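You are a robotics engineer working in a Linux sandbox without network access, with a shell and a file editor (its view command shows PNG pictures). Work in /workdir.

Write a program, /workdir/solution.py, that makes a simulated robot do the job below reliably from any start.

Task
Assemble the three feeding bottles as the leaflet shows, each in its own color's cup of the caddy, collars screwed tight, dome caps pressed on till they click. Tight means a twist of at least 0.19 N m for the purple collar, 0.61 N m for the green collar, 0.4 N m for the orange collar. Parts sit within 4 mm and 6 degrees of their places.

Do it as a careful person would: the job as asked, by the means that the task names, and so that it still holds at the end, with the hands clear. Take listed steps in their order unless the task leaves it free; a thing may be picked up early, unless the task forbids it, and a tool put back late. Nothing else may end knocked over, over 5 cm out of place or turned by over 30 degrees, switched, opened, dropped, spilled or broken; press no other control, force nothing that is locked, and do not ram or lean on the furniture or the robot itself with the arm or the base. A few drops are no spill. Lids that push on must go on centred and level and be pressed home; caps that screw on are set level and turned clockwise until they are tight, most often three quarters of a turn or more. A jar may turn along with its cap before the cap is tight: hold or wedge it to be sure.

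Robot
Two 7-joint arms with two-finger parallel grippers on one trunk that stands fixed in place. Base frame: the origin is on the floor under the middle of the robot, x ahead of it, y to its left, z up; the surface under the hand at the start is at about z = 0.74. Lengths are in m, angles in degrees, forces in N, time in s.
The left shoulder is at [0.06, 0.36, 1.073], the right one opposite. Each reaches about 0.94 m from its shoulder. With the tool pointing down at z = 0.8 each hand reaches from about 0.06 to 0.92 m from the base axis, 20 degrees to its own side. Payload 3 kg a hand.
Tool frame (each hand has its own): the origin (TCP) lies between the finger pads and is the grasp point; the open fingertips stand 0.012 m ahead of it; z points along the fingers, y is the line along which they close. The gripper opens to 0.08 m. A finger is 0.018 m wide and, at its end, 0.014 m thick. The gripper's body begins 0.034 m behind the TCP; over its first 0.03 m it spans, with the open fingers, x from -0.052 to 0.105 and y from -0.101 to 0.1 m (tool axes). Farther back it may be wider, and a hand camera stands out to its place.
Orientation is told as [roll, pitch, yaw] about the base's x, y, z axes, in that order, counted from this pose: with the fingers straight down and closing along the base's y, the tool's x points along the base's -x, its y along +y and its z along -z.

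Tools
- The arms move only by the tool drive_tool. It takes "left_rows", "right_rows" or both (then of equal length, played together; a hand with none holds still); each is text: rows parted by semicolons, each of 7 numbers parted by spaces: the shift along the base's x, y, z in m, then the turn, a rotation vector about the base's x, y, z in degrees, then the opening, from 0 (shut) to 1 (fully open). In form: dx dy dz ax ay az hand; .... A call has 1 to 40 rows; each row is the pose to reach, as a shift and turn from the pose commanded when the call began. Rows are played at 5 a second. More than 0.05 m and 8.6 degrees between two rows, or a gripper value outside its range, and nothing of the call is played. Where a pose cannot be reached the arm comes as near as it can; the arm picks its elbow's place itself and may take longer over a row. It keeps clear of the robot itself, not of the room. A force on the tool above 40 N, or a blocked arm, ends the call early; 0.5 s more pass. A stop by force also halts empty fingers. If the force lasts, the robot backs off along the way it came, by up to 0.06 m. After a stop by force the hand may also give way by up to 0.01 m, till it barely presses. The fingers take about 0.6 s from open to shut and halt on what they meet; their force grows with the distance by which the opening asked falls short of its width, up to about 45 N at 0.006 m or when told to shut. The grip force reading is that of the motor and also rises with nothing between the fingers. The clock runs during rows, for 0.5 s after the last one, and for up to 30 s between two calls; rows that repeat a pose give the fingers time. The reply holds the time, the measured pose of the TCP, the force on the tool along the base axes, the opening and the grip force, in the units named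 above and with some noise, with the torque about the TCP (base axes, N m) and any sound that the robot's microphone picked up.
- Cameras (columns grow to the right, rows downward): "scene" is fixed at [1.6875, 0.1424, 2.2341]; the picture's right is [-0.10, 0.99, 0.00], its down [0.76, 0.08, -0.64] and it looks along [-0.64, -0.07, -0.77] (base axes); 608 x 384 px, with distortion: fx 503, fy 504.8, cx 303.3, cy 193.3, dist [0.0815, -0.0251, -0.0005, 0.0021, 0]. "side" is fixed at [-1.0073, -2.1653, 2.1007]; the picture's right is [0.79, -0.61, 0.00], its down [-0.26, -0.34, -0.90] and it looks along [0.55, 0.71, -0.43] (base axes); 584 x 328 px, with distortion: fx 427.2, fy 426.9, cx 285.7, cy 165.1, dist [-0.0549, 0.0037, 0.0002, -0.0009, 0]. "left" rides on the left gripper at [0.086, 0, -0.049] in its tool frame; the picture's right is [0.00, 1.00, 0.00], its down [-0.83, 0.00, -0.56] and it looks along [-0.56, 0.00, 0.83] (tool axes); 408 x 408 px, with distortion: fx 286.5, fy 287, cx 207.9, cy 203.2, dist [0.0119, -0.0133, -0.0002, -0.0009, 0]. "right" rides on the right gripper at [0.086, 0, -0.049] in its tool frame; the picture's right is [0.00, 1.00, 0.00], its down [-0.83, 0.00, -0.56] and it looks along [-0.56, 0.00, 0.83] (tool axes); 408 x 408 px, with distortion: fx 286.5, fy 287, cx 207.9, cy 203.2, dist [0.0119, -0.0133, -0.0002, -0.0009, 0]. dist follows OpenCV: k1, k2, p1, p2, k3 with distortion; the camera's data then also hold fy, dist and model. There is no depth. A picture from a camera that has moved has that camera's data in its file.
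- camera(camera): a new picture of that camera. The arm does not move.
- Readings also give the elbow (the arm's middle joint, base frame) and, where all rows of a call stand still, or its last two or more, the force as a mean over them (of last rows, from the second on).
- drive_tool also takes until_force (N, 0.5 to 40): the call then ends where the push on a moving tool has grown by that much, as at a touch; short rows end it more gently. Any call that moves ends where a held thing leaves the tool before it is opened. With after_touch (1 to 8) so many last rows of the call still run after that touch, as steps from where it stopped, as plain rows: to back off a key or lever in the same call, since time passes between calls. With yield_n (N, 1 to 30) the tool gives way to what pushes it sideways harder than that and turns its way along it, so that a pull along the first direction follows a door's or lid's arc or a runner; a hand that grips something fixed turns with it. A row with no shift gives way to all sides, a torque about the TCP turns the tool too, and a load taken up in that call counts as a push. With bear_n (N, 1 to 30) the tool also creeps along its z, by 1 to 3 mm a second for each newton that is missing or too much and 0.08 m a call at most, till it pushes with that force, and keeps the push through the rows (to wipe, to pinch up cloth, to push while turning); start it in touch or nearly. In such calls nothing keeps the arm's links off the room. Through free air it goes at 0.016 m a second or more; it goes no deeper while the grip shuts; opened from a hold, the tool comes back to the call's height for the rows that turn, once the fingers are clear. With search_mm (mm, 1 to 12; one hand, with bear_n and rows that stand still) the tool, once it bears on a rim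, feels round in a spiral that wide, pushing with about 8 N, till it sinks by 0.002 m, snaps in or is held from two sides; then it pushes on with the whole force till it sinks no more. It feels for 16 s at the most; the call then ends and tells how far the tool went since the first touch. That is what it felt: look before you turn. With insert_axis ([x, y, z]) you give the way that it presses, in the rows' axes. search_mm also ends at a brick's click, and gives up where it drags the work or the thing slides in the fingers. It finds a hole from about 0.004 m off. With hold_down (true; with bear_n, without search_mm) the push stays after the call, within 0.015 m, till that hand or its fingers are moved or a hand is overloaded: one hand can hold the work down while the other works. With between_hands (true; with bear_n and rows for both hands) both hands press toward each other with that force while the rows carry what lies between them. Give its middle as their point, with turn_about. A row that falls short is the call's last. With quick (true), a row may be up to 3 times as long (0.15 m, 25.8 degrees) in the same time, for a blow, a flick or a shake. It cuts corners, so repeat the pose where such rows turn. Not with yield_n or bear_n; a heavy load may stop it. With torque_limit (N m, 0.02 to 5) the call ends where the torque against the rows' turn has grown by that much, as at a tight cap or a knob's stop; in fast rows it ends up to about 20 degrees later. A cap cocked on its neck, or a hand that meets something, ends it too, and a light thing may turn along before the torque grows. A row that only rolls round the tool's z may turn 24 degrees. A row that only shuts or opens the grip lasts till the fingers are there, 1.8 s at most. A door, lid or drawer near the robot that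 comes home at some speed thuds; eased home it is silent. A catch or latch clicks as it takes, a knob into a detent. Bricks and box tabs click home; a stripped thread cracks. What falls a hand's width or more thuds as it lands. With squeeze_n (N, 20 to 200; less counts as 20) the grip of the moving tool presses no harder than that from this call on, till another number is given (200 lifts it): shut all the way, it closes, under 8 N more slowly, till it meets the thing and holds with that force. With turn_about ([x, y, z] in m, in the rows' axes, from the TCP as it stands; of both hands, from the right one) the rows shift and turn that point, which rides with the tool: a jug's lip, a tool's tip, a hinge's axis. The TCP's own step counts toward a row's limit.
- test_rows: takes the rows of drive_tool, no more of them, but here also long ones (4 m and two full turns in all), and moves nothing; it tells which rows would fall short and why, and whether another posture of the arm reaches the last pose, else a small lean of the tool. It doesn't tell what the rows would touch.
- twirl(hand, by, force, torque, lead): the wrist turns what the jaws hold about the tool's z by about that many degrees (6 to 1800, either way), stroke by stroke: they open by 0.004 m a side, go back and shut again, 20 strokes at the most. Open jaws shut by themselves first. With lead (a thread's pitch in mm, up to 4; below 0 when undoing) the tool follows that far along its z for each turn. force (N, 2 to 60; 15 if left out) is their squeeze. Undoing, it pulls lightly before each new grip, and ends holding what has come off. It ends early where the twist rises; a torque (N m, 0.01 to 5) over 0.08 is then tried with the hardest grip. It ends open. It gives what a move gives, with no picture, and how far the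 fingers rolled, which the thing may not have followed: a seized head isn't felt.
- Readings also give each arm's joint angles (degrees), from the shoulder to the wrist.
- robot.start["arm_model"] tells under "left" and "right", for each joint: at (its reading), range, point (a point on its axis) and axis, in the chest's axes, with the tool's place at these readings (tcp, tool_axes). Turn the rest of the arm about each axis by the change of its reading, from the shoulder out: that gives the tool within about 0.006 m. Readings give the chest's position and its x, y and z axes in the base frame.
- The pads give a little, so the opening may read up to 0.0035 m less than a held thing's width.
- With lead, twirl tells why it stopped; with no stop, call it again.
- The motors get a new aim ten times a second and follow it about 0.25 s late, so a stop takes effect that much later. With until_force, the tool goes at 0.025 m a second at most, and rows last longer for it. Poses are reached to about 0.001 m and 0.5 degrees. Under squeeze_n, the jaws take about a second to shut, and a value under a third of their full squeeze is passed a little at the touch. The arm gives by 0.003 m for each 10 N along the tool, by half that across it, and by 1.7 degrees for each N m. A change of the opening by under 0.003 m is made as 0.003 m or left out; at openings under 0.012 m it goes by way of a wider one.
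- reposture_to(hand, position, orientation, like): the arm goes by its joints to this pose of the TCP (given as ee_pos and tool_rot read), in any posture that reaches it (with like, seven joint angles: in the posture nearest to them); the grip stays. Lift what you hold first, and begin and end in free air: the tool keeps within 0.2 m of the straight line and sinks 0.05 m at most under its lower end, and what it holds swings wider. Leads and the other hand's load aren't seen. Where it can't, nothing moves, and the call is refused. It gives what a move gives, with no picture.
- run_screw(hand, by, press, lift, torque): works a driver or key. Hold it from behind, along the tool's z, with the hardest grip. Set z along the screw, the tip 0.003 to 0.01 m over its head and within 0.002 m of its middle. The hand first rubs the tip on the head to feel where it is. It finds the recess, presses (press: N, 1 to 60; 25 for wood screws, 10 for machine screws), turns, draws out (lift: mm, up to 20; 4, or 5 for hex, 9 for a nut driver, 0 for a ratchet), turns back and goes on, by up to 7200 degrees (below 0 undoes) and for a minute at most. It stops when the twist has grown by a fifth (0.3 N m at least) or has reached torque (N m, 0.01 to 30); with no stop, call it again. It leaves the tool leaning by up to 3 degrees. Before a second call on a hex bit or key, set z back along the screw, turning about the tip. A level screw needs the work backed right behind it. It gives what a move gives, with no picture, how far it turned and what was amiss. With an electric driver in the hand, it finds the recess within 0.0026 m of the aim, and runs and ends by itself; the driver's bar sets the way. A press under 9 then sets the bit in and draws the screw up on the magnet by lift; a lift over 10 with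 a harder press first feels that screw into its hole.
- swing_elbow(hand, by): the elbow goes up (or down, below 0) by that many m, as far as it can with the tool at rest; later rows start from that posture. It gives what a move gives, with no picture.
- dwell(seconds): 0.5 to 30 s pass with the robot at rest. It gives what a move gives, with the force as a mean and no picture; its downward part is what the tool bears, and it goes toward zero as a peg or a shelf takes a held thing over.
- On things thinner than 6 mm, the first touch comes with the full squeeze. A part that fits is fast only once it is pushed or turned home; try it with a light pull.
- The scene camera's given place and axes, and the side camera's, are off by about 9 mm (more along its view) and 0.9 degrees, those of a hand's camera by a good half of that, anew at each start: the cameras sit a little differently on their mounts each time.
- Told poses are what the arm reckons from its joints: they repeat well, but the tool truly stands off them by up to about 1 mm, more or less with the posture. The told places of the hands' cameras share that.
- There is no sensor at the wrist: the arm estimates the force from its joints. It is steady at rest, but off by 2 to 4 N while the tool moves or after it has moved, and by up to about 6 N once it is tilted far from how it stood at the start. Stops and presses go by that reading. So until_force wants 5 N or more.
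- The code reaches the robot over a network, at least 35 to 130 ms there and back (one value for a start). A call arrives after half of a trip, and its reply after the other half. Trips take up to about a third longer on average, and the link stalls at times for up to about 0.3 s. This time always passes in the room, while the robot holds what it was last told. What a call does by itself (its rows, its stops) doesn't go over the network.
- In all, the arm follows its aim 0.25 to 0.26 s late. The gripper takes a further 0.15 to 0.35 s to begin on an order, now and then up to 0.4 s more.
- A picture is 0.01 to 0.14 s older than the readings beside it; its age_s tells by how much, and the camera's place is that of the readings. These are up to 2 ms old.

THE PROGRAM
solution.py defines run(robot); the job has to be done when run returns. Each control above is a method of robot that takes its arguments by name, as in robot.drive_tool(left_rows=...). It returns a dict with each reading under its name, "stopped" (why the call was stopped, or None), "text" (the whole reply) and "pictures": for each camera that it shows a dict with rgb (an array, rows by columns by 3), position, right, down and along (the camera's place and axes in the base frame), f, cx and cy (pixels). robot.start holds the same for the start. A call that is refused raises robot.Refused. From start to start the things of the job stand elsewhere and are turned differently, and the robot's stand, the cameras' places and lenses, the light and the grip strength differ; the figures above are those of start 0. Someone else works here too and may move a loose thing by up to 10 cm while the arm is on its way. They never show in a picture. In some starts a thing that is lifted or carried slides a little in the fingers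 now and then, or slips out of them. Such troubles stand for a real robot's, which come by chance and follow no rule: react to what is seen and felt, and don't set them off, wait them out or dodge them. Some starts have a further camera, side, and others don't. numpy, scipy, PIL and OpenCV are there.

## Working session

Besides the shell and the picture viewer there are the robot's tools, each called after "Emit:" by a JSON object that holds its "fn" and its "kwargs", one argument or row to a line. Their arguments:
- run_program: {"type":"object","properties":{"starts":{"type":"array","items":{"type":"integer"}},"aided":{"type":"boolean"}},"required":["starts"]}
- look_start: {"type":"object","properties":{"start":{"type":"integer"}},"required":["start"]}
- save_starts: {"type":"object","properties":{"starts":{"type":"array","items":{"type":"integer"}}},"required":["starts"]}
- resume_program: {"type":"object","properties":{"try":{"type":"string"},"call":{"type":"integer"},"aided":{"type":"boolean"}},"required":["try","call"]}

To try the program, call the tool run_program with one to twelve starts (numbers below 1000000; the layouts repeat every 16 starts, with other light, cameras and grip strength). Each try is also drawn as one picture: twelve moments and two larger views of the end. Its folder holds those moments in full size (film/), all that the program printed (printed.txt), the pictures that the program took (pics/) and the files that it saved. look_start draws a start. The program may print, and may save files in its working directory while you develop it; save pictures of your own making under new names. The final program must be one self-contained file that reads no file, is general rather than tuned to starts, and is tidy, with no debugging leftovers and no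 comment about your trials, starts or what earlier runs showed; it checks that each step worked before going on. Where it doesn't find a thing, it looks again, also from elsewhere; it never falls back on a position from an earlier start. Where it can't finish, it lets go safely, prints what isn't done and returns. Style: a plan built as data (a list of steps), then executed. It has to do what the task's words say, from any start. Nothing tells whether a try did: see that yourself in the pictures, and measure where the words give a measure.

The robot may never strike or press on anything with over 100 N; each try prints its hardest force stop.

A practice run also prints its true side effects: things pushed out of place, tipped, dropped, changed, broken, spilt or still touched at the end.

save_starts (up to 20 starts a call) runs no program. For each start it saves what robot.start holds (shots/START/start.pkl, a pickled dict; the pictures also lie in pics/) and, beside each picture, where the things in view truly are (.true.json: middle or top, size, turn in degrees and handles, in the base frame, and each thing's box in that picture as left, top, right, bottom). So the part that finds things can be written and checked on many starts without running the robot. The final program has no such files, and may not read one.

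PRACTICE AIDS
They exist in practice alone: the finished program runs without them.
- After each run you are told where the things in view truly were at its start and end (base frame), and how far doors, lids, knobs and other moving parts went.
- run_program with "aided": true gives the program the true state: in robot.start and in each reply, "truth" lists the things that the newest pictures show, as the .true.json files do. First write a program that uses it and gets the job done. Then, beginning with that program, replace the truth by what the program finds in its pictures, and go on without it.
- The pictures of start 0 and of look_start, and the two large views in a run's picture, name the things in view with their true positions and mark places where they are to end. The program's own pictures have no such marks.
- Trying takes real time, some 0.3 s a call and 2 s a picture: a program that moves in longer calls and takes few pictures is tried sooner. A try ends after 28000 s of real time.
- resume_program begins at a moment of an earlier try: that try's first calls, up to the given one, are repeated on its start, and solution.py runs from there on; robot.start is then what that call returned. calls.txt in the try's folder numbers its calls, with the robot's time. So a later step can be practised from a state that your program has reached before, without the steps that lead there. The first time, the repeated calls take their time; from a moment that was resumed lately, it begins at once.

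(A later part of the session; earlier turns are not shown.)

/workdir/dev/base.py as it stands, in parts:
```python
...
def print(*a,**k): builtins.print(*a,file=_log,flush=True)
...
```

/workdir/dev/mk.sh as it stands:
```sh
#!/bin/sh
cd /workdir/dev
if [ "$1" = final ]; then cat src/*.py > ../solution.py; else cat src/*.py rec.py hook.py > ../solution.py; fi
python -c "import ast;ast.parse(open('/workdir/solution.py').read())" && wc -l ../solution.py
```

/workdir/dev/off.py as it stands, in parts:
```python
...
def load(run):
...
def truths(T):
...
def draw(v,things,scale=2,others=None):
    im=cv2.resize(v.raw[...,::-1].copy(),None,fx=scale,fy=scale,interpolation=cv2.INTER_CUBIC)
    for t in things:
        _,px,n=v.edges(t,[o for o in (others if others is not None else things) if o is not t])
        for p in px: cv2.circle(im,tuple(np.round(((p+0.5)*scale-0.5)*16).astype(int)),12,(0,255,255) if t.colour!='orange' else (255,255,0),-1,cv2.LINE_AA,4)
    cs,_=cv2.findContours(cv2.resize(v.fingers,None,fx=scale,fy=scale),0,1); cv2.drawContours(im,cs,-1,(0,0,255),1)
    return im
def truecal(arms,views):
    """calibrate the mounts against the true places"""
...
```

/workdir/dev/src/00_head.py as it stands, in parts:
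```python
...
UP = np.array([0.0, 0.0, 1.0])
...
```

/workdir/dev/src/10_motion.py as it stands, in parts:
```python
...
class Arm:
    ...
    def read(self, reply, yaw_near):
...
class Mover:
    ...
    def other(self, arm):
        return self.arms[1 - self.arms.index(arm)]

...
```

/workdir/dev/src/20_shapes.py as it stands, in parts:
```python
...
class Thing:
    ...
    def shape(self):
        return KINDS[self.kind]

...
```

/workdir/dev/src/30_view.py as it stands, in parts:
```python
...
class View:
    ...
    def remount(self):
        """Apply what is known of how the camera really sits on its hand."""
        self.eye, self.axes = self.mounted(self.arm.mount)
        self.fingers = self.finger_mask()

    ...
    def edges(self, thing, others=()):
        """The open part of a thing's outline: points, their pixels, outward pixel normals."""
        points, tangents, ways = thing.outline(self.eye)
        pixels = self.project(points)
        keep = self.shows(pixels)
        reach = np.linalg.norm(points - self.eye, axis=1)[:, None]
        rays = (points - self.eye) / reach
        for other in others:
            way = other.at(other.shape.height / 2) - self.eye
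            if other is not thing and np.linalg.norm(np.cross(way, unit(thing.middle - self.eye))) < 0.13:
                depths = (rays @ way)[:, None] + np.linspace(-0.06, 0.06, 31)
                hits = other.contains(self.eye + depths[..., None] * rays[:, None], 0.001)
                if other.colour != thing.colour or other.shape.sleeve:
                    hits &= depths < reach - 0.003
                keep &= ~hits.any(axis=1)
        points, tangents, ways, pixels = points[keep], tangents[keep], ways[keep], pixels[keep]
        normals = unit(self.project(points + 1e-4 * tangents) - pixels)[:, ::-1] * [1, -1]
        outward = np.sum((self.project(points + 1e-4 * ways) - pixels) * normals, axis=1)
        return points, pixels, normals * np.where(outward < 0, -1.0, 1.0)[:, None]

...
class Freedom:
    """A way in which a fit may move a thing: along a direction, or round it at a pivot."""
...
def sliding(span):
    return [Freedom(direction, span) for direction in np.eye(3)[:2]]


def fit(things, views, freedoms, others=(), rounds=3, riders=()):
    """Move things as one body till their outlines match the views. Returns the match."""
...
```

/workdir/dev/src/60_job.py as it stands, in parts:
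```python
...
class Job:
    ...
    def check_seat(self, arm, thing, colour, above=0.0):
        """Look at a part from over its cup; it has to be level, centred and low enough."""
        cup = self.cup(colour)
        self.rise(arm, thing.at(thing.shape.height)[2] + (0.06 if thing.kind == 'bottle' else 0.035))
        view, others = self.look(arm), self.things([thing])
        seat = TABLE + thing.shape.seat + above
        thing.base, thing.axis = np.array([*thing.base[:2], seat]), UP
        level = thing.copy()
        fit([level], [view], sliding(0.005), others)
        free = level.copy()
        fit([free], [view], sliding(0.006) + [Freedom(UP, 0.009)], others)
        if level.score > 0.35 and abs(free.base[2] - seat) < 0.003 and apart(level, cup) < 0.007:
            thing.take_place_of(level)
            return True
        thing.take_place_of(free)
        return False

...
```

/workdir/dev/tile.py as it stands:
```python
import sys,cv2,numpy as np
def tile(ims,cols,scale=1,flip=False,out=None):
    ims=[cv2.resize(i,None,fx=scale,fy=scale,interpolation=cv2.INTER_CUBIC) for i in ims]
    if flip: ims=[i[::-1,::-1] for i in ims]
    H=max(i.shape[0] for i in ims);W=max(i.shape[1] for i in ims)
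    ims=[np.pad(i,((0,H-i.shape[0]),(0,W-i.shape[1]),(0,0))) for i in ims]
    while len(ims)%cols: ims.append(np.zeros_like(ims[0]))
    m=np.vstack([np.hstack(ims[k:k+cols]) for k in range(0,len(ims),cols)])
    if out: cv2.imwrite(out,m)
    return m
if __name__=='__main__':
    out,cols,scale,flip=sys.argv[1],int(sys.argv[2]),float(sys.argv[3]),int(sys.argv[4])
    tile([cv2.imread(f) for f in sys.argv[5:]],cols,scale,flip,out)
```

```bash
cd /workdir; tail -32 runs/019_start1/log.txt | head -20 | cut -c1-220; cd dev; python - <<'EOF'
from off import *
arms,V=load('/workdir/runs/019_start1')
truecal(arms,V[:8])
for v in V: v.remount()
tile([draw(v,truths(v.truth)) for v in V[7:10]],3,0.8,True,'../v/a.png')
EOF
```

```text
#23 [38] L 9r p=[0.6015, 0.2373, 0.8424] r=[-0.1, -0.1, -17.9] F=[1.1, 1.4, 0.4] Tz=0.01 w=0.063 q=[44, 26, -31, 125, 24, 34, -22] {'until_force': 6.0}
#24 [40] L 4r p=[0.6016, 0.2373, 0.8426] r=[0.0, -0.1, -17.9] F=[0.9, 1.8, -0.4] Tz=-0.03 w=0.0437 q=[44, 26, -31, 125, 24, 34, -22] {'squeeze_n': 20}
== put_on left bottle purple
#25 [41] L 3r p=[0.6017, 0.2366, 0.9702] r=[0.0, 0.0, -17.9] F=[1.7, -0.4, -1.0] Tz=-0.03 w=0.0437 q=[50, 10, -38, 124, 9, 48, -11] 
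#26 [43] L 6r p=[0.7302, 0.0894, 0.9703] r=[0.1, 0.1, -16.8] F=[0.0, 2.5, -2.2] Tz=-0.16 w=0.0437 q=[44, 40, -30, 79, 20, 66, -5] 
#27 [44] L 3r p=[0.7311, 0.089, 0.9091] r=[0.1, 0.1, -16.8] F=[0.7, 0.9, -0.9] Tz=-0.1 w=0.0437 q=[42, 45, -27, 82, 22, 59, -6] 
#28 pic 8 left
  -- see_held purple bottle [0.7309 0.0904 0.8077] lean=0.3 s=0.68 err=[-0.4  1.4  1.7] tilt=0 in tool [  0.4   1.1 101.4] [ 0.4 -0. ]
  -- aim_point [0.7298 0.0891 0.749 ] purple cup [0.7298 0.0891 0.749 ] lean=0.0 s=0.91 err=[0.6 0.7 0. ] tilt=0
#29 [45] L 2r p=[0.7301, 0.0878, 0.8831] r=[0.1, 0.1, -16.8] F=[1.0, 0.9, -1.8] Tz=-0.13 w=0.0437 q=[42, 46, -26, 82, 22, 57, -6] 
#30 [47] L 4r p=[0.7301, 0.0878, 0.8833] r=[0.1, 0.1, -16.8] F=[0.9, 0.9, -1.7] Tz=-0.12 w=0.0437 q=[42, 46, -26, 82, 22, 57, -6] 
#31 [49] L 11r p=[0.7298, 0.088, 0.8519] r=[0.1, 0.1, -16.8] F=[0.3, 1.5, -1.7] Tz=-0.16 w=0.0437 q=[42, 49, -26, 82, 24, 54, -7] {'until_force': 6.0}
    >> stopped in row 11 (left hand): touch
#32 [51] L 4r p=[0.7298, 0.0879, 0.8519] r=[0.1, 0.1, -16.8] F=[0.5, 1.6, -1.2] Tz=-0.14 w=0.0596 q=[42, 49, -26, 82, 24, 54, -7] 
#33 [52] L 2r p=[0.7293, 0.0878, 0.9162] r=[0.2, 0.1, -16.9] F=[1.5, 0.7, -1.2] Tz=-0.17 w=0.0596 q=[43, 44, -28, 82, 22, 60, -6] 
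#34 pic 9 left
  -- check_seat False purple bottle [0.7296 0.0894 0.749 ] lean=0.0 s=0.00 err=[0.6 1.4 0. ] tilt=0
!! setback in seat the purple bottle does not sit right
Traceback (most recent call last):
  File "solution.py", line 1426, in run
```

View /workdir/v/a.png

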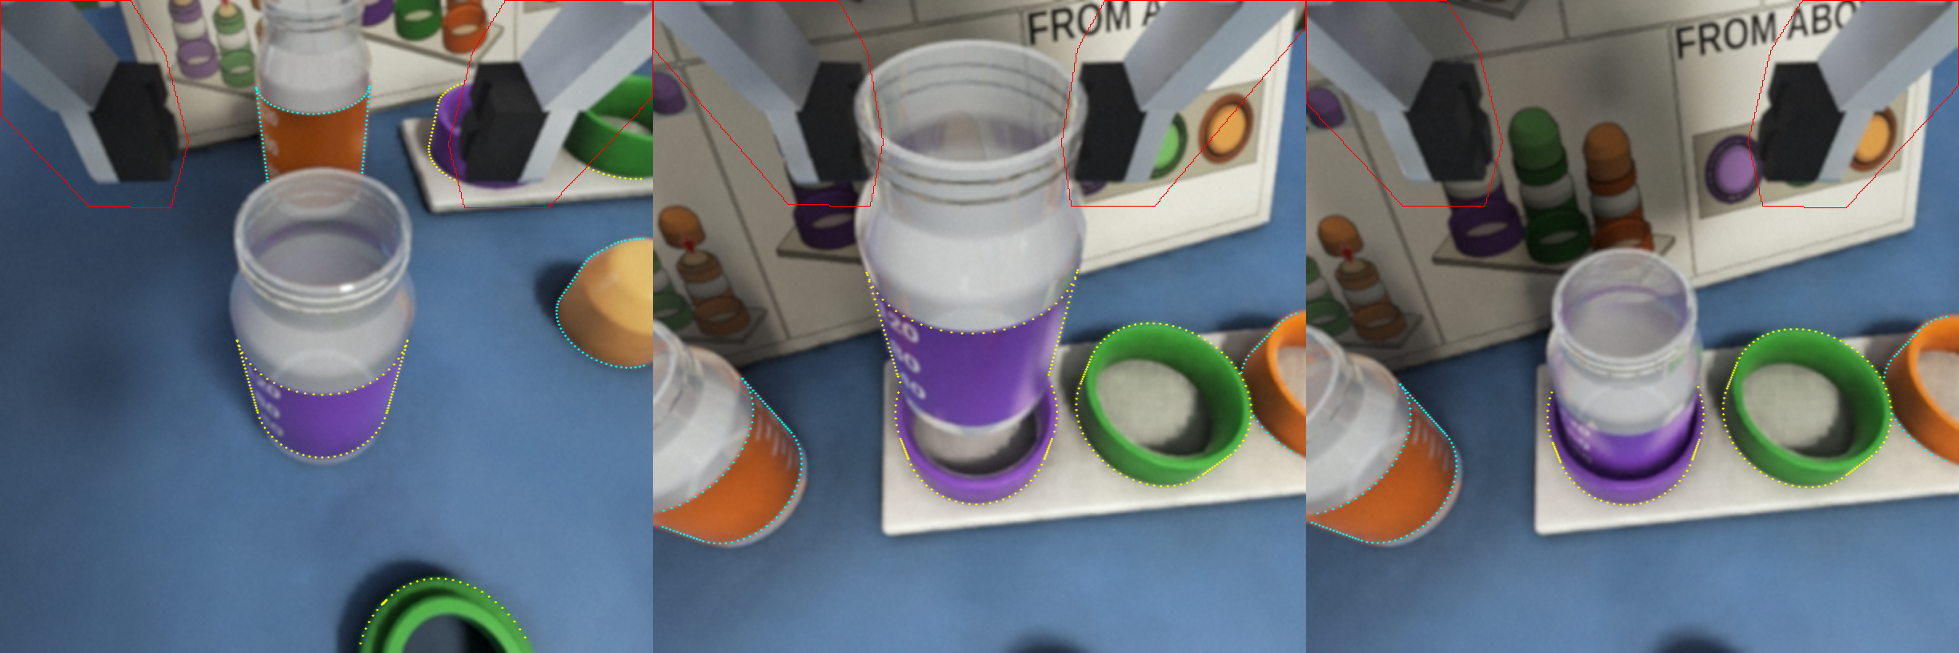

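```bash
cd /workdir/dev && python - <<'EOF'
p='src/30_view.py'; s=open(p).read()
s=s.replace('''                if other.colour != thing.colour or other.shape.sleeve:
                    hits &= depths < reach - 0.003
                keep &= ~hits.any(axis=1)
''','''                blends = inner if other.colour == thing.colour and not other.shape.sleeve else False
                keep &= ~(hits & (blends | (depths < reach - 0.003))).any(axis=1)
''').replace("blends = inner if","blends = silhouette if")
s=s.replace('''        rays = (points - self.eye) / reach
        for other''','''        rays = (points - self.eye) / reach
        silhouette = (ways @ thing.axis < 0.5)[:, None] if thing.shape.sleeve else True
        for other''')
open(p,'w').write(s)
p='src/60_job.py'; s=open(p).read()
s=s.replace('''        fit([free], [view], sliding(0.006) + [Freedom(UP, 0.009)], others)
''','''        if thing.kind != 'bottle':
            fit([free], [view], sliding(0.006) + [Freedom(UP, 0.009)], others)
''')
open(p,'w').write(s)
EOF
./mk.sh
```

```text
1429 ../solution.py
```

Emit:
{"fn": "run_program", "kwargs": {
  "starts": [1],
  "aided": true
}}

```text
start 1: the program ran to its end; ended at 222 s after 153 calls; force stops 0; side effects: none; picture: runs/020_start1/film.png
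truly, at the start (base frame, m): bottle caddy middle [0.713, 0.005, 0.758], turned -101.0 degrees; purple feeding bottle middle [0.601, 0.236, 0.793], turned -83.0 degrees; bottle nipple middle [0.44, -0.191, 0.762], turned -79.0 degrees; green feeding bottle middle [0.677, -0.269, 0.793], turned -176.0 degrees; bottle nipple middle [0.556, -0.012, 0.762], turned 144.0 degrees; orange feeding bottle middle [0.737, 0.198, 0.793], turned -93.0 degrees; bottle nipple middle [0.629, -0.177, 0.762], turned 44.0 degrees; purple collar middle [0.53, -0.211, 0.752], turned -79.0 degrees; purple dome cap middle [0.442, 0.124, 0.76], turned 144.0 degrees; green collar middle [0.498, 0.229, 0.752], turned -3.0 degrees; green dome cap middle [0.726, -0.179, 0.76], turned -27.0 degrees; orange collar middle [0.764, -0.329, 0.752], turned -59.0 degrees; orange dome cap middle [0.6, 0.088, 0.76], turned -15.0 degrees; leaflet middle [0.902, 0.075, 0.873], turned -88.0 degrees
truly, at the end (base frame, m): bottle caddy middle [0.713, 0.005, 0.758], turned -101.0 degrees; purple feeding bottle middle [0.73, 0.089, 0.802], turned -92.0 degrees; bottle nipple middle [0.7, -0.078, 0.875], turned -75.0 degrees; green feeding bottle middle [0.714, 0.005, 0.802], turned -165.0 degrees; bottle nipple middle [0.731, 0.088, 0.875], turned 157.0 degrees; orange feeding bottle middle [0.698, -0.08, 0.802], turned -114.0 degrees; bottle nipple middle [0.715, 0.007, 0.841], turned 1.0 degrees; purple collar middle [0.53, -0.211, 0.752], turned -79.0 degrees; purple dome cap middle [0.442, 0.124, 0.76], turned 144.0 degrees; green collar middle [0.498, 0.229, 0.752], turned -3.0 degrees; green dome cap middle [0.726, -0.179, 0.76], turned -27.0 degrees; orange collar middle [0.764, -0.329, 0.752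], turned -59.0 degrees; orange dome cap middle [0.6, 0.088, 0.76], turned -15.0 degrees; leaflet middle [0.902, 0.075, 0.873], turned -88.0 degrees
tattr(job, name)(*arguments)
    ~~~~~~~~~~~~~~~~~~^^^^^^^^^^^^
  File "solution.py", line 1410, in w
    try: r=fn(self,*a,**k)
           ~~^^^^^^^^^^^^^
  File "solution.py", line 1182, in seat
    raise Setback(f'the {thing} does not sit right')
<run_path>.Setback: the nipple does not sit right
```

```bash
cd /workdir; grep -E "^(==|  --|!!)" runs/020_start1/log.txt | cut -c1-200 | tail -44; tail -42 runs/020_start1/log.txt | head -30 | cut -c1-200
```

```text
  -- sight True green bottle [ 0.6757 -0.2678  0.74  ] lean=0.0 s=0.79 err=[-1.3  1.2  0. ] tilt=0
  -- sight True green bottle [ 0.676  -0.2677  0.74  ] lean=0.0 s=0.83 err=[-1.   1.3  0. ] tilt=0
== put_on right bottle green
  -- see_held green bottle [0.7135 0.0051 0.8083] lean=0.2 s=0.58 err=[-1.7  1.1  2.3] tilt=0 in tool [ 1.6  2.  99.7] [ 0.1 -0.1]
  -- aim_point [0.7117 0.0064 0.749 ] green cup [0.7117 0.0064 0.749 ] lean=0.0 s=0.89 err=[-1.3  1.4  0. ] tilt=0
  -- check_seat True green bottle [0.7128 0.007  0.749 ] lean=0.0 s=0.82 err=[-1.2  1.   0. ] tilt=0
== seat bottle orange
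== take left orange bottle
  -- sight True orange bottle [0.7371 0.1987 0.74  ] lean=0.0 s=0.65 err=[ 0.1  0.7 -0. ] tilt=0
  -- sight True orange bottle [0.737 0.199 0.74 ] lean=0.0 s=0.71 err=[-0.  1. -0.] tilt=0
== put_on left bottle orange
  -- see_held orange bottle [ 0.696  -0.0763  0.8092] lean=1.0 s=0.69 err=[0.3 2.3 3.2] tilt=0 in tool [ 0.7  1.7 99.1] [ 0.9 -0.2]
  -- aim_point [ 0.6985 -0.078   0.749 ] orange cup [ 0.6985 -0.078   0.749 ] lean=0.0 s=0.76 err=[1.7 0.5 0. ] tilt=0
  -- see_held orange bottle [ 0.6979 -0.0786  0.8051] lean=0.9 s=0.67 err=[0.2 1.9 3.1] tilt=0 in tool [ 0.7  1.1 99.4] [ 0.8 -0.2]
  -- aim_point [ 0.6983 -0.0783  0.749 ] orange cup [ 0.6983 -0.0783  0.749 ] lean=0.0 s=0.75 err=[1.5 0.2 0. ] tilt=0
  -- check_seat True orange bottle [ 0.6992 -0.0786  0.749 ] lean=0.0 s=0.89 err=[1.2 0.4 0. ] tilt=0
== seat nipple purple
== take left nipple
  -- sight True nipple [ 0.5573 -0.0119  0.74  ] lean=0.0 s=0.97 err=[1.3 0.1 0.6] tilt=0
  -- sight True nipple [ 0.5574 -0.0119  0.74  ] lean=0.0 s=0.84 err=[1.4 0.1 0.6] tilt=0
== put_on left nipple purple
  -- see_held nipple [0.7377 0.0874 0.875 ] lean=3.8 s=0.70 err=[ 5.3 -1.  -4.4] tilt=0 in tool [-6.   0.9 27.4] [ 4.  -0.3]
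  -- sight True purple bottle [0.7309 0.0895 0.749 ] lean=0.0 s=0.71 err=[ 0.9  0.5 -0. ] tilt=0
  -- aim_point [0.7309 0.0895 0.749 ] 
  -- check_seat True nipple [0.7321 0.0887 0.849 ] lean=0.0 s=0.44 err=[ 1.1  0.7 -3.4] tilt=30
== seat nipple green
== take right nipple
  -- sight True nipple [ 0.6279 -0.1759  0.74  ] lean=0.0 s=0.99 err=[-1.1  1.1  0.6] tilt=0
  -- sight True nipple [ 0.6281 -0.1759  0.74  ] lean=0.0 s=0.78 err=[-0.9  1.1  0.6] tilt=0
== put_on right nipple green
  -- see_held nipple [0.7197 0.0119 0.8768] lean=1.8 s=0.59 err=[ 2.1  4.4 -3.6] tilt=0 in tool [-6.4  2.7 26.1] [ 1.7 -0. ]
  -- sight True green bottle [0.7128 0.0069 0.749 ] lean=0.0 s=0.62 err=[-1.2  0.9 -0. ] tilt=0
  -- aim_point [0.7128 0.0069 0.749 ] 
  -- check_seat True nipple [0.7144 0.0088 0.849 ] lean=0.0 s=0.59 err=[-0.6  1.8 30.6] tilt=180
== seat nipple orange
== take right nipple
  -- sight True nipple [ 0.439  -0.1895  0.74  ] lean=0.0 s=0.97 err=[-1.   1.5  0.7] tilt=0
  -- sight True nipple [ 0.4393 -0.1894  0.74  ] lean=0.0 s=0.81 err=[-0.7  1.6  0.7] tilt=0
== put_on right nipple orange
  -- see_held nipple [ 0.7034 -0.0739  0.8764] lean=3.4 s=0.67 err=[ 2.2  4.5 -4. ] tilt=0 in tool [-5.2  2.4 25.8] [3.3 0. ]
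  -- sight True orange bottle [ 0.6968 -0.0778  0.749 ] lean=0.0 s=0.80 err=[-1.2  1.2  0. ] tilt=0
  -- aim_point [ 0.6968 -0.0778  0.749 ] 
  -- check_seat False nipple [ 0.6961 -0.0783  0.8548] lean=0.0 s=0.52 err=[-3.9 -0.3  2.4] tilt=33
!! setback in seat the nipple does not sit right
#135 pic 27 right
  -- sight True nipple [ 0.439  -0.1895  0.74  ] lean=0.0 s=0.97 err=[-1.   1.5  0.7] tilt=0
#136 [200] R 10r p=[0.4393, -0.19, 0.8155] r=[0.0, -0.1, 29.5] F=[-0.8, -0.3, -0.2] Tz=0.08 w=0.046 q=[52, 12, -25, 152, 18, 17, -18] 
#137 [201] R 4r p=[0.4398, -0.189, 0.8152] r=[0.0, -0.1, 29.5] F=[-1.7, 1.2, -0.3] Tz=0.12 w=0.046 q=[52, 12, -25, 152, 18, 17, -18] 
#138 [202] R 4r p=[0.4383, -0.1899, 0.8153] r=[0.0, -0.1, 29.5] F=[-1.3, 0.0, -1.0] Tz=0.19 w=0.046 q=[52, 12, -25, 152, 17, 17, -18] 
#139 pic 28 right
  -- sight True nipple [ 0.4393 -0.1894  0.74  ] lean=0.0 s=0.81 err=[-0.7  1.6  0.7] tilt=0
#140 [204] R 4r p=[0.4394, -0.189, 0.8154] r=[0.0, -0.1, 29.5] F=[-0.9, -0.3, -0.8] Tz=0.05 w=0.046 q=[52, 12, -25, 152, 18, 17, -18] 
#141 [207] R 14r p=[0.4399, -0.1894, 0.7618] r=[0.0, -0.1, 29.5] F=[-0.8, 0.3, 1.7] Tz=0.24 w=0.046 q=[43, 22, -13, 149, 29, 10, -27] {'until_force': 6.0}
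#142 [209] R 4r p=[0.44, -0.1894, 0.7619] r=[0.0, -0.1, 29.5] F=[-0.7, 0.4, 1.9] Tz=0.24 w=0.0262 q=[43, 22, -13, 149, 29, 10, -27] {'squeeze_n': 20}
== put_on right nipple orange
#143 [211] R 4r p=[0.4389, -0.1898, 0.9385] r=[0.0, -0.1, 29.5] F=[-0.3, -1.2, -0.2] Tz=-0.07 w=0.0262 q=[54, -12, -31, 152, -10, 38, 2] 
#144 [213] R 8r p=[0.7003, -0.0784, 0.938] r=[0.0, -0.1, 29.1] F=[-0.1, -0.9, 1.6] Tz=0.03 w=0.0262 q=[45, 37, -27, 89, 19, 58, -16] 
#145 [214] R 2r p=[0.7, -0.0785, 0.9022] r=[0.0, -0.1, 29.1] F=[-0.4, 0.0, 0.8] Tz=-0.04 w=0.0262 q=[46, 40, -27, 90, 21, 55, -17] 
#146 pic 29 right
  -- see_held nipple [ 0.7034 -0.0739  0.8764] lean=3.4 s=0.67 err=[ 2.2  4.5 -4. ] tilt=0 in tool [-5.2  2.4 25.8] [3.3 0. ]
  -- sight True orange bottle [ 0.6968 -0.0778  0.749 ] lean=0.0 s=0.80 err=[-1.2  1.2  0. ] tilt=0
  -- aim_point [ 0.6968 -0.0778  0.749 ] 
#147 [215] R 1r p=[0.6949, -0.082, 0.8874] r=[0.0, 3.1, 29.1] F=[-0.6, 0.1, 1.1] Tz=0.04 w=0.0262 q=[45, 42, -27, 88, 21, 58, -17] 
#148 [216] R 4r p=[0.6952, -0.081, 0.8869] r=[0.0, 3.2, 29.1] F=[-0.2, -0.3, -0.4] Tz=-0.02 w=0.0262 q=[45, 42, -27, 88, 21, 58, -17] 
#149 [217] R 4r p=[0.6948, -0.082, 0.8869] r=[0.0, 3.2, 29.1] F=[0.6, 0.9, 0.6] Tz=0.04 w=0.0262 q=[45, 42, -27, 88, 21, 58, -17] 
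#150 [219] R 6r p=[0.6941, -0.082, 0.877] r=[0.0, 3.2, 29.1] F=[0.3, 1.0, 3.1] Tz=0.06 w=0.0262 q=[45, 43, -26, 89, 21, 57, -17] {'until_force': 6.0}
    >> stopped in row 5 (right hand): touch
#151 [221] R 4r p=[0.6942, -0.0821, 0.8771] r=[0.0, 3.2, 29.1] F=[0.3, 1.0, 2.6] Tz=0.06 w=0.0422 q=[45, 43, -26, 89, 21, 57, -17] 
#152 [222] R 2r p=[0.6942, -0.0813, 0.9302] r=[0.0, 3.2, 29.1] F=[0.0, -0.2, -1.0] Tz=0.07 w=0.0422 q=[45, 38, -27, 88, 18, 62, -16] 
#153 pic 30 right
  -- check_seat False nipple [ 0.6961 -0.0783  0.8548] lean=0.0 s=0.52 err=[-3.9 -0.3  2.4] tilt=33
!! setback in seat the nipple does not sit right
Traceback (most recent call last):
  File "solution.py", line 1427, in run
```

```bash
cd /workdir/dev; python - <<'EOF'
from off import *
arms,V=load('/workdir/runs/020_start1')
truecal(arms,V[:12])
for v in V: v.remount()
tile([draw(v,[t for t in truths(v.truth) if t.kind in('nipple','bottle')]) for v in [V[i] for i in (20,21,22,25,26,29)]],3,0.8,True,'../v/a.png')
EOF
```

```text
(no output)
```

View /workdir/v/a.png

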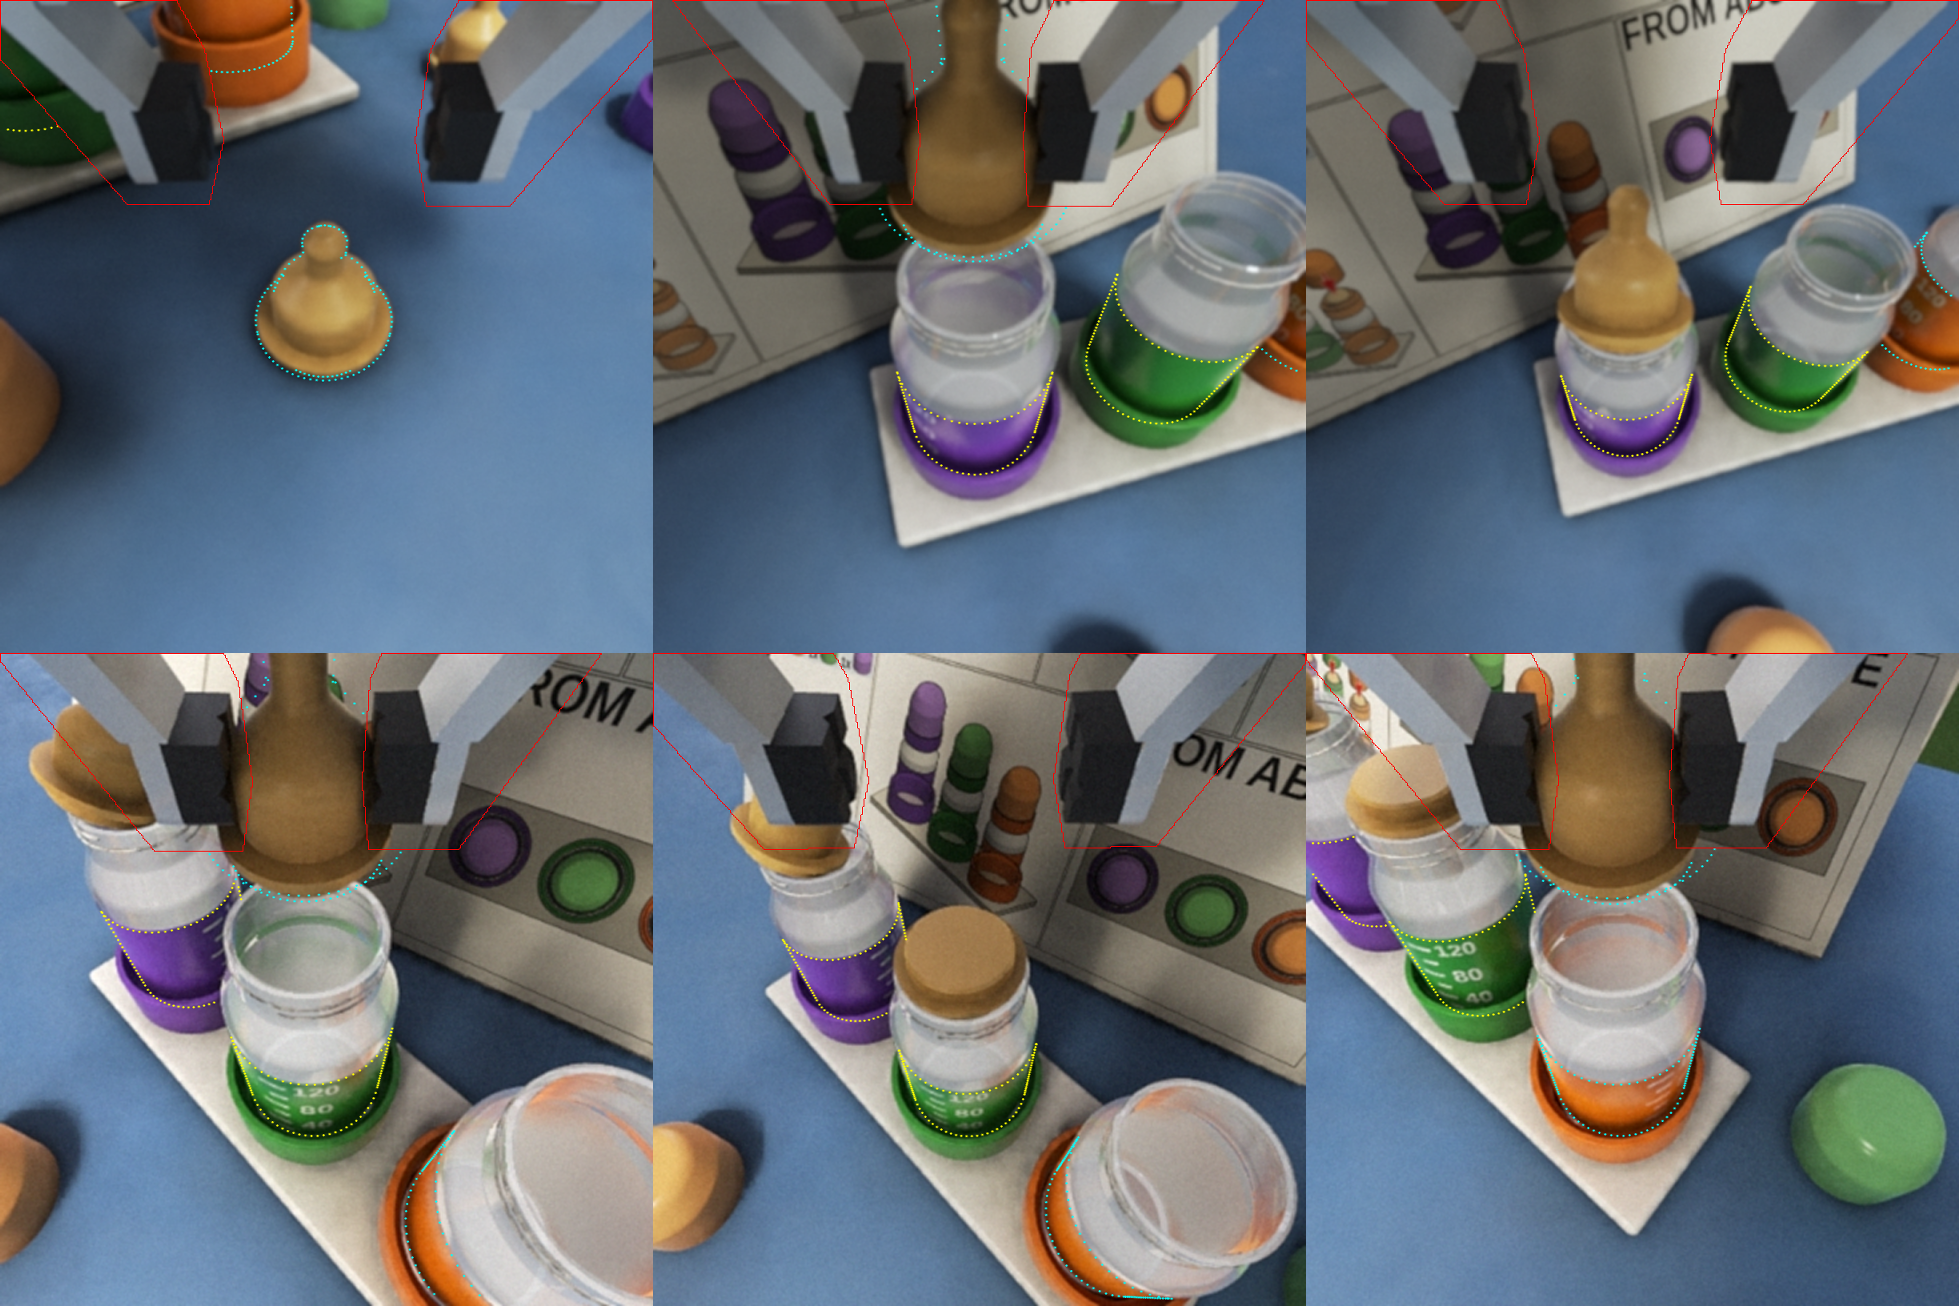

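```bash
cd /workdir/dev; cat shape.py; python - <<'EOF'
from off import *
arms,V=load('/workdir/runs/020_start1')
for t in V[21].truth+V[0].truth+V[1].truth: print(t)
EOF
ls ../runs
```

```text
from off import *
import off
from scipy.spatial import cKDTree
M=pickle.load(open('mounts.pkl','rb'))
D=[]
for r in RUNS:
    arms,V=load(r)
    for h,a in arms.items(): a.mount=M[r][h]
    for v in V: v.remount()
    D.append((r,arms,V))
PAR={'cup':([0.03375,0.026,0.0845],lambda p:dict(profile=((p[0],0.),(p[0],p[1])))),
 'bottle':([0.028,0.010,0.070],lambda p:dict(profile=((p[0],0.),(p[0],0.079),(0.0215,0.090),(0.0215,0.106)),sleeve=(p[1],p[2]))),
 'collar':([0.026,0.0265,0.017,0.021,0.024],lambda p:dict(profile=((p[0],0.),(p[1],p[2]),(p[3],p[2]+1e-4),(p[3],p[4])))),
 'dome':([0.0245,0.0245,0.027,0.0215,0.017,0.041],lambda p:dict(profile=((p[0],0.),(p[1],p[2]),(p[3],0.036),(p[4],p[5])))),
 'nipple':([0.0205,0.0075,0.015,0.015,0.012,0.005,0.005,0.045],lambda p:dict(profile=((0.0165,0.),(0.0165,p[1]-0.00125),(p[0],p[1]-0.00125),(p[0],p[1]+0.00125),(p[2],p[1]+0.0014),(p[3],0.018),(p[4],0.025),(p[5],0.033),(p[6],0.042),(0.0025,p[7]))))}
import dataclasses
def setp(k,p):
    KINDS[k]=dataclasses.replace(KINDS[k],**PAR[k][1](p))
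    if k=='cup': PITCH[0]=p[2]
P={k:np.array(v[0]) for k,v in PAR.items()}
for k in P: setp(k,P[k])
for rnd in range(3):
    for k in P:
        obs=[]
        for r,arms,V in D:
            for v in V[6:]:
                T=truths(v.truth)
                for i,t in enumerate(T):
                    d=np.linalg.norm(t.middle-v.eye)
                    if t.kind!=k or d>0.33: continue
                    O=[o for o in T if o is not t]; c=t.copy()
                    if len(v.edges(t,O)[0])<50 or fit([c],[v],sliding(0.003),O)<0.55: continue
                    _,px,n=v.edges(c,O); o,w=v.offsets(c.colour,px,n); g=w>0.5
                    obs.append((v,i,(px+o[:,None]*n)[g],d/v.focal[0]*1000))
        def res(p):
            setp(k,p); out=[]
            for v,i,e,sc in obs:
                _,px,n=v.edges(truths(v.truth)[i]); j=cKDTree(px).query(e)[1]; out.append(np.sum((e-px[j])*n[j],1)*sc)
            return np.r_[np.hstack(out),(p-PAR[k][0])*3000]
        for it in range(2):
            r0=res(P[k]); J=np.stack([(res(P[k]+2e-4*e)-r0)/2e-4 for e in np.eye(len(P[k]))],1); w=1/(1+(r0/0.7)**2)
            P[k]=P[k]-np.linalg.solve((J.T*w)@J,(J.T*w)@r0)
        print(k,len(obs),P[k]*1000,'mad',np.median(np.abs(res(P[k]))).round(3),flush=True)
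    for r,arms,V in D: truecal(arms,V); M[r]={h:a.mount for h,a in arms.items()}
    print('rms',np.mean([a.rms for _,arms,_ in D for a in arms.values()]))
pickle.dump(M,open('mounts.pkl','wb'))
{'name': 'bottle caddy', 'centre': [0.713, 0.005, 0.758], 'size': [0.26, 0.086, 0.036], 'yaw': -101.0, 'tilt': 0, 'foot_top_z': [0.74, 0.775]}
{'name': 'purple feeding bottle', 'centre': [0.73, 0.089, 0.802], 'size': [0.056, 0.056, 0.106], 'yaw': -93.0, 'tilt': 0, 'foot_top_z': [0.749, 0.855]}
{'name': 'bottle nipple', 'centre': [0.44, -0.191, 0.762], 'size': [0.043, 0.043, 0.045], 'yaw': -79.0, 'tilt': 0, 'foot_top_z': [0.74, 0.785]}
{'name': 'green feeding bottle', 'centre': [0.714, 0.006, 0.802], 'size': [0.056, 0.056, 0.106], 'yaw': -165.0, 'tilt': 0, 'foot_top_z': [0.749, 0.855]}
{'name': 'bottle nipple', 'centre': [0.731, 0.089, 0.902], 'size': [0.043, 0.043, 0.045], 'yaw': 159.0, 'tilt': 0, 'foot_top_z': [0.88, 0.925]}
{'name': 'orange feeding bottle', 'centre': [0.698, -0.079, 0.802], 'size': [0.056, 0.056, 0.106], 'yaw': -114.0, 'tilt': 0, 'foot_top_z': [0.749, 0.855]}
{'name': 'bottle nipple', 'centre': [0.629, -0.177, 0.762], 'size': [0.043, 0.043, 0.045], 'yaw': 44.0, 'tilt': 0, 'foot_top_z': [0.74, 0.785]}
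{'name': 'purple collar', 'centre': [0.53, -0.211, 0.752], 'size': [0.054, 0.054, 0.024], 'yaw': -79.0, 'tilt': 0, 'foot_top_z': [0.74, 0.764]}
{'name': 'purple dome cap', 'centre': [0.442, 0.124, 0.76], 'size': [0.05, 0.05, 0.041], 'yaw': 144.0, 'tilt': 0, 'foot_top_z': [0.74, 0.781]}
{'name': 'green collar', 'centre': [0.498, 0.229, 0.752], 'size': [0.054, 0.054, 0.024], 'yaw': -3.0, 'tilt': 0, 'foot_top_z': [0.74, 0.764]}
{'name': 'green dome cap', 'centre': [0.726, -0.179, 0.76], 'size': [0.05, 0.05, 0.041], 'yaw': -27.0, 'tilt': 0, 'foot_top_z': [0.74, 0.781]}
{'name': 'orange collar', 'centre': [0.764, -0.329, 0.752], 'size': [0.054, 0.054, 0.024], 'yaw': -59.0, 'tilt': 0, 'foot_top_z': [0.74, 0.764]}
{'name': 'orange dome cap', 'centre': [0.6, 0.088, 0.76], 'size': [0.05, 0.05, 0.041], 'yaw': -15.0, 'tilt': 0, 'foot_top_z': [0.74, 0.781]}
{'name': 'leaflet', 'centre': [0.902, 0.075, 0.873], 'size': [0.42, 0.193, 0.265], 'yaw': -88.0, 'tilt': 0, 'foot_top_z': [0.74, 1.005]}
{'name': 'bottle caddy', 'centre': [0.713, 0.005, 0.758], 'size': [0.26, 0.086, 0.036], 'yaw': -101.0, 'tilt': 0, 'foot_top_z': [0.74, 0.775]}
{'name': 'purple feeding bottle', 'centre': [0.601, 0.236, 0.793], 'size': [0.056, 0.056, 0.106], 'yaw': -83.0, 'tilt': 0, 'foot_top_z': [0.74, 0.846]}
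{'name': 'bottle nipple', 'centre': [0.44, -0.191, 0.762], 'size': [0.043, 0.043, 0.045], 'yaw': -79.0, 'tilt': 0, 'foot_top_z': [0.74, 0.785]}
{'name': 'green feeding bottle', 'centre': [0.677, -0.269, 0.793], 'size': [0.056, 0.056, 0.106], 'yaw': -176.0, 'tilt': 0, 'foot_top_z': [0.74, 0.846]}
{'name': 'bottle nipple', 'centre': [0.556, -0.012, 0.762], 'size': [0.043, 0.043, 0.045], 'yaw': 144.0, 'tilt': 0, 'foot_top_z': [0.74, 0.785]}
{'name': 'orange feeding bottle', 'centre': [0.737, 0.198, 0.793], 'size': [0.056, 0.056, 0.106], 'yaw': -93.0, 'tilt': 0, 'foot_top_z': [0.74, 0.846]}
{'name': 'bottle nipple', 'centre': [0.629, -0.177, 0.762], 'size': [0.043, 0.043, 0.045], 'yaw': 44.0, 'tilt': 0, 'foot_top_z': [0.74, 0.785]}
{'name': 'purple collar', 'centre': [0.53, -0.211, 0.752], 'size': [0.054, 0.054, 0.024], 'yaw': -79.0, 'tilt': 0, 'foot_top_z': [0.74, 0.764]}
{'name': 'purple dome cap', 'centre': [0.442, 0.124, 0.76], 'size': [0.05, 0.05, 0.041], 'yaw': 144.0, 'tilt': 0, 'foot_top_z': [0.74, 0.781]}
{'name': 'green collar', 'centre': [0.498, 0.229, 0.752], 'size': [0.054, 0.054, 0.024], 'yaw': -3.0, 'tilt': 0, 'foot_top_z': [0.74, 0.764]}
{'name': 'green dome cap', 'centre': [0.726, -0.179, 0.76], 'size': [0.05, 0.05, 0.041], 'yaw': -27.0, 'tilt': 0, 'foot_top_z': [0.74, 0.781]}
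{'name': 'orange collar', 'centre': [0.764, -0.329, 0.752], 'size': [0.054, 0.054, 0.024], 'yaw': -59.0, 'tilt': 0, 'foot_top_z': [0.74, 0.764]}
{'name': 'orange dome cap', 'centre': [0.6, 0.088, 0.76], 'size': [0.05, 0.05, 0.041], 'yaw': -15.0, 'tilt': 0, 'foot_top_z': [0.74, 0.781]}
{'name': 'bottle caddy', 'centre': [0.713, 0.005, 0.758], 'size': [0.26, 0.086, 0.036], 'yaw': -101.0, 'tilt': 0, 'foot_top_z': [0.74, 0.775]}
{'name': 'purple feeding bottle', 'centre': [0.601, 0.236, 0.793], 'size': [0.056, 0.056, 0.106], 'yaw': -83.0, 'tilt': 0, 'foot_top_z': [0.74, 0.846]}
{'name': 'bottle nipple', 'centre': [0.44, -0.191, 0.762], 'size': [0.043, 0.043, 0.045], 'yaw': -79.0, 'tilt': 0, 'foot_top_z': [0.74, 0.785]}
{'name': 'green feeding bottle', 'centre': [0.677, -0.269, 0.793], 'size': [0.056, 0.056, 0.106], 'yaw': -176.0, 'tilt': 0, 'foot_top_z': [0.74, 0.846]}
{'name': 'bottle nipple', 'centre': [0.556, -0.012, 0.762], 'size': [0.043, 0.043, 0.045], 'yaw': 144.0, 'tilt': 0, 'foot_top_z': [0.74, 0.785]}
{'name': 'orange feeding bottle', 'centre': [0.737, 0.198, 0.793], 'size': [0.056, 0.056, 0.106], 'yaw': -93.0, 'tilt': 0, 'foot_top_z': [0.74, 0.846]}
{'name': 'bottle nipple', 'centre': [0.629, -0.177, 0.762], 'size': [0.043, 0.043, 0.045], 'yaw': 44.0, 'tilt': 0, 'foot_top_z': [0.74, 0.785]}
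{'name': 'purple collar', 'centre': [0.53, -0.211, 0.752], 'size': [0.054, 0.054, 0.024], 'yaw': -79.0, 'tilt': 0, 'foot_top_z': [0.74, 0.764]}
{'name': 'purple dome cap', 'centre': [0.442, 0.124, 0.76], 'size': [0.05, 0.05, 0.041], 'yaw': 144.0, 'tilt': 0, 'foot_top_z': [0.74, 0.781]}
{'name': 'green collar', 'centre': [0.498, 0.229, 0.752], 'size': [0.054, 0.054, 0.024], 'yaw': -3.0, 'tilt': 0, 'foot_top_z': [0.74, 0.764]}
{'name': 'green dome cap', 'centre': [0.726, -0.179, 0.76], 'size': [0.05, 0.05, 0.041], 'yaw': -27.0, 'tilt': 0, 'foot_top_z': [0.74, 0.781]}
{'name': 'orange collar', 'centre': [0.764, -0.329, 0.752], 'size': [0.054, 0.054, 0.024], 'yaw': -59.0, 'tilt': 0, 'foot_top_z': [0.74, 0.764]}
{'name': 'orange dome cap', 'centre': [0.6, 0.088, 0.76], 'size': [0.05, 0.05, 0.041], 'yaw': -15.0, 'tilt': 0, 'foot_top_z': [0.74, 0.781]}
002_start1
003_start1
004_start1
005_start1
006_start1
007_start1
008_start1
009_start1
010_start1
011_start1
012_start1
013_start1
014_start1
015_start18
015_start29
016_start104
016_start121
016_start139
016_start158
016_start175
016_start32
016_start35
016_start52
016_start69
016_start86
017_start1
018_start1
019_start1
020_start1
```

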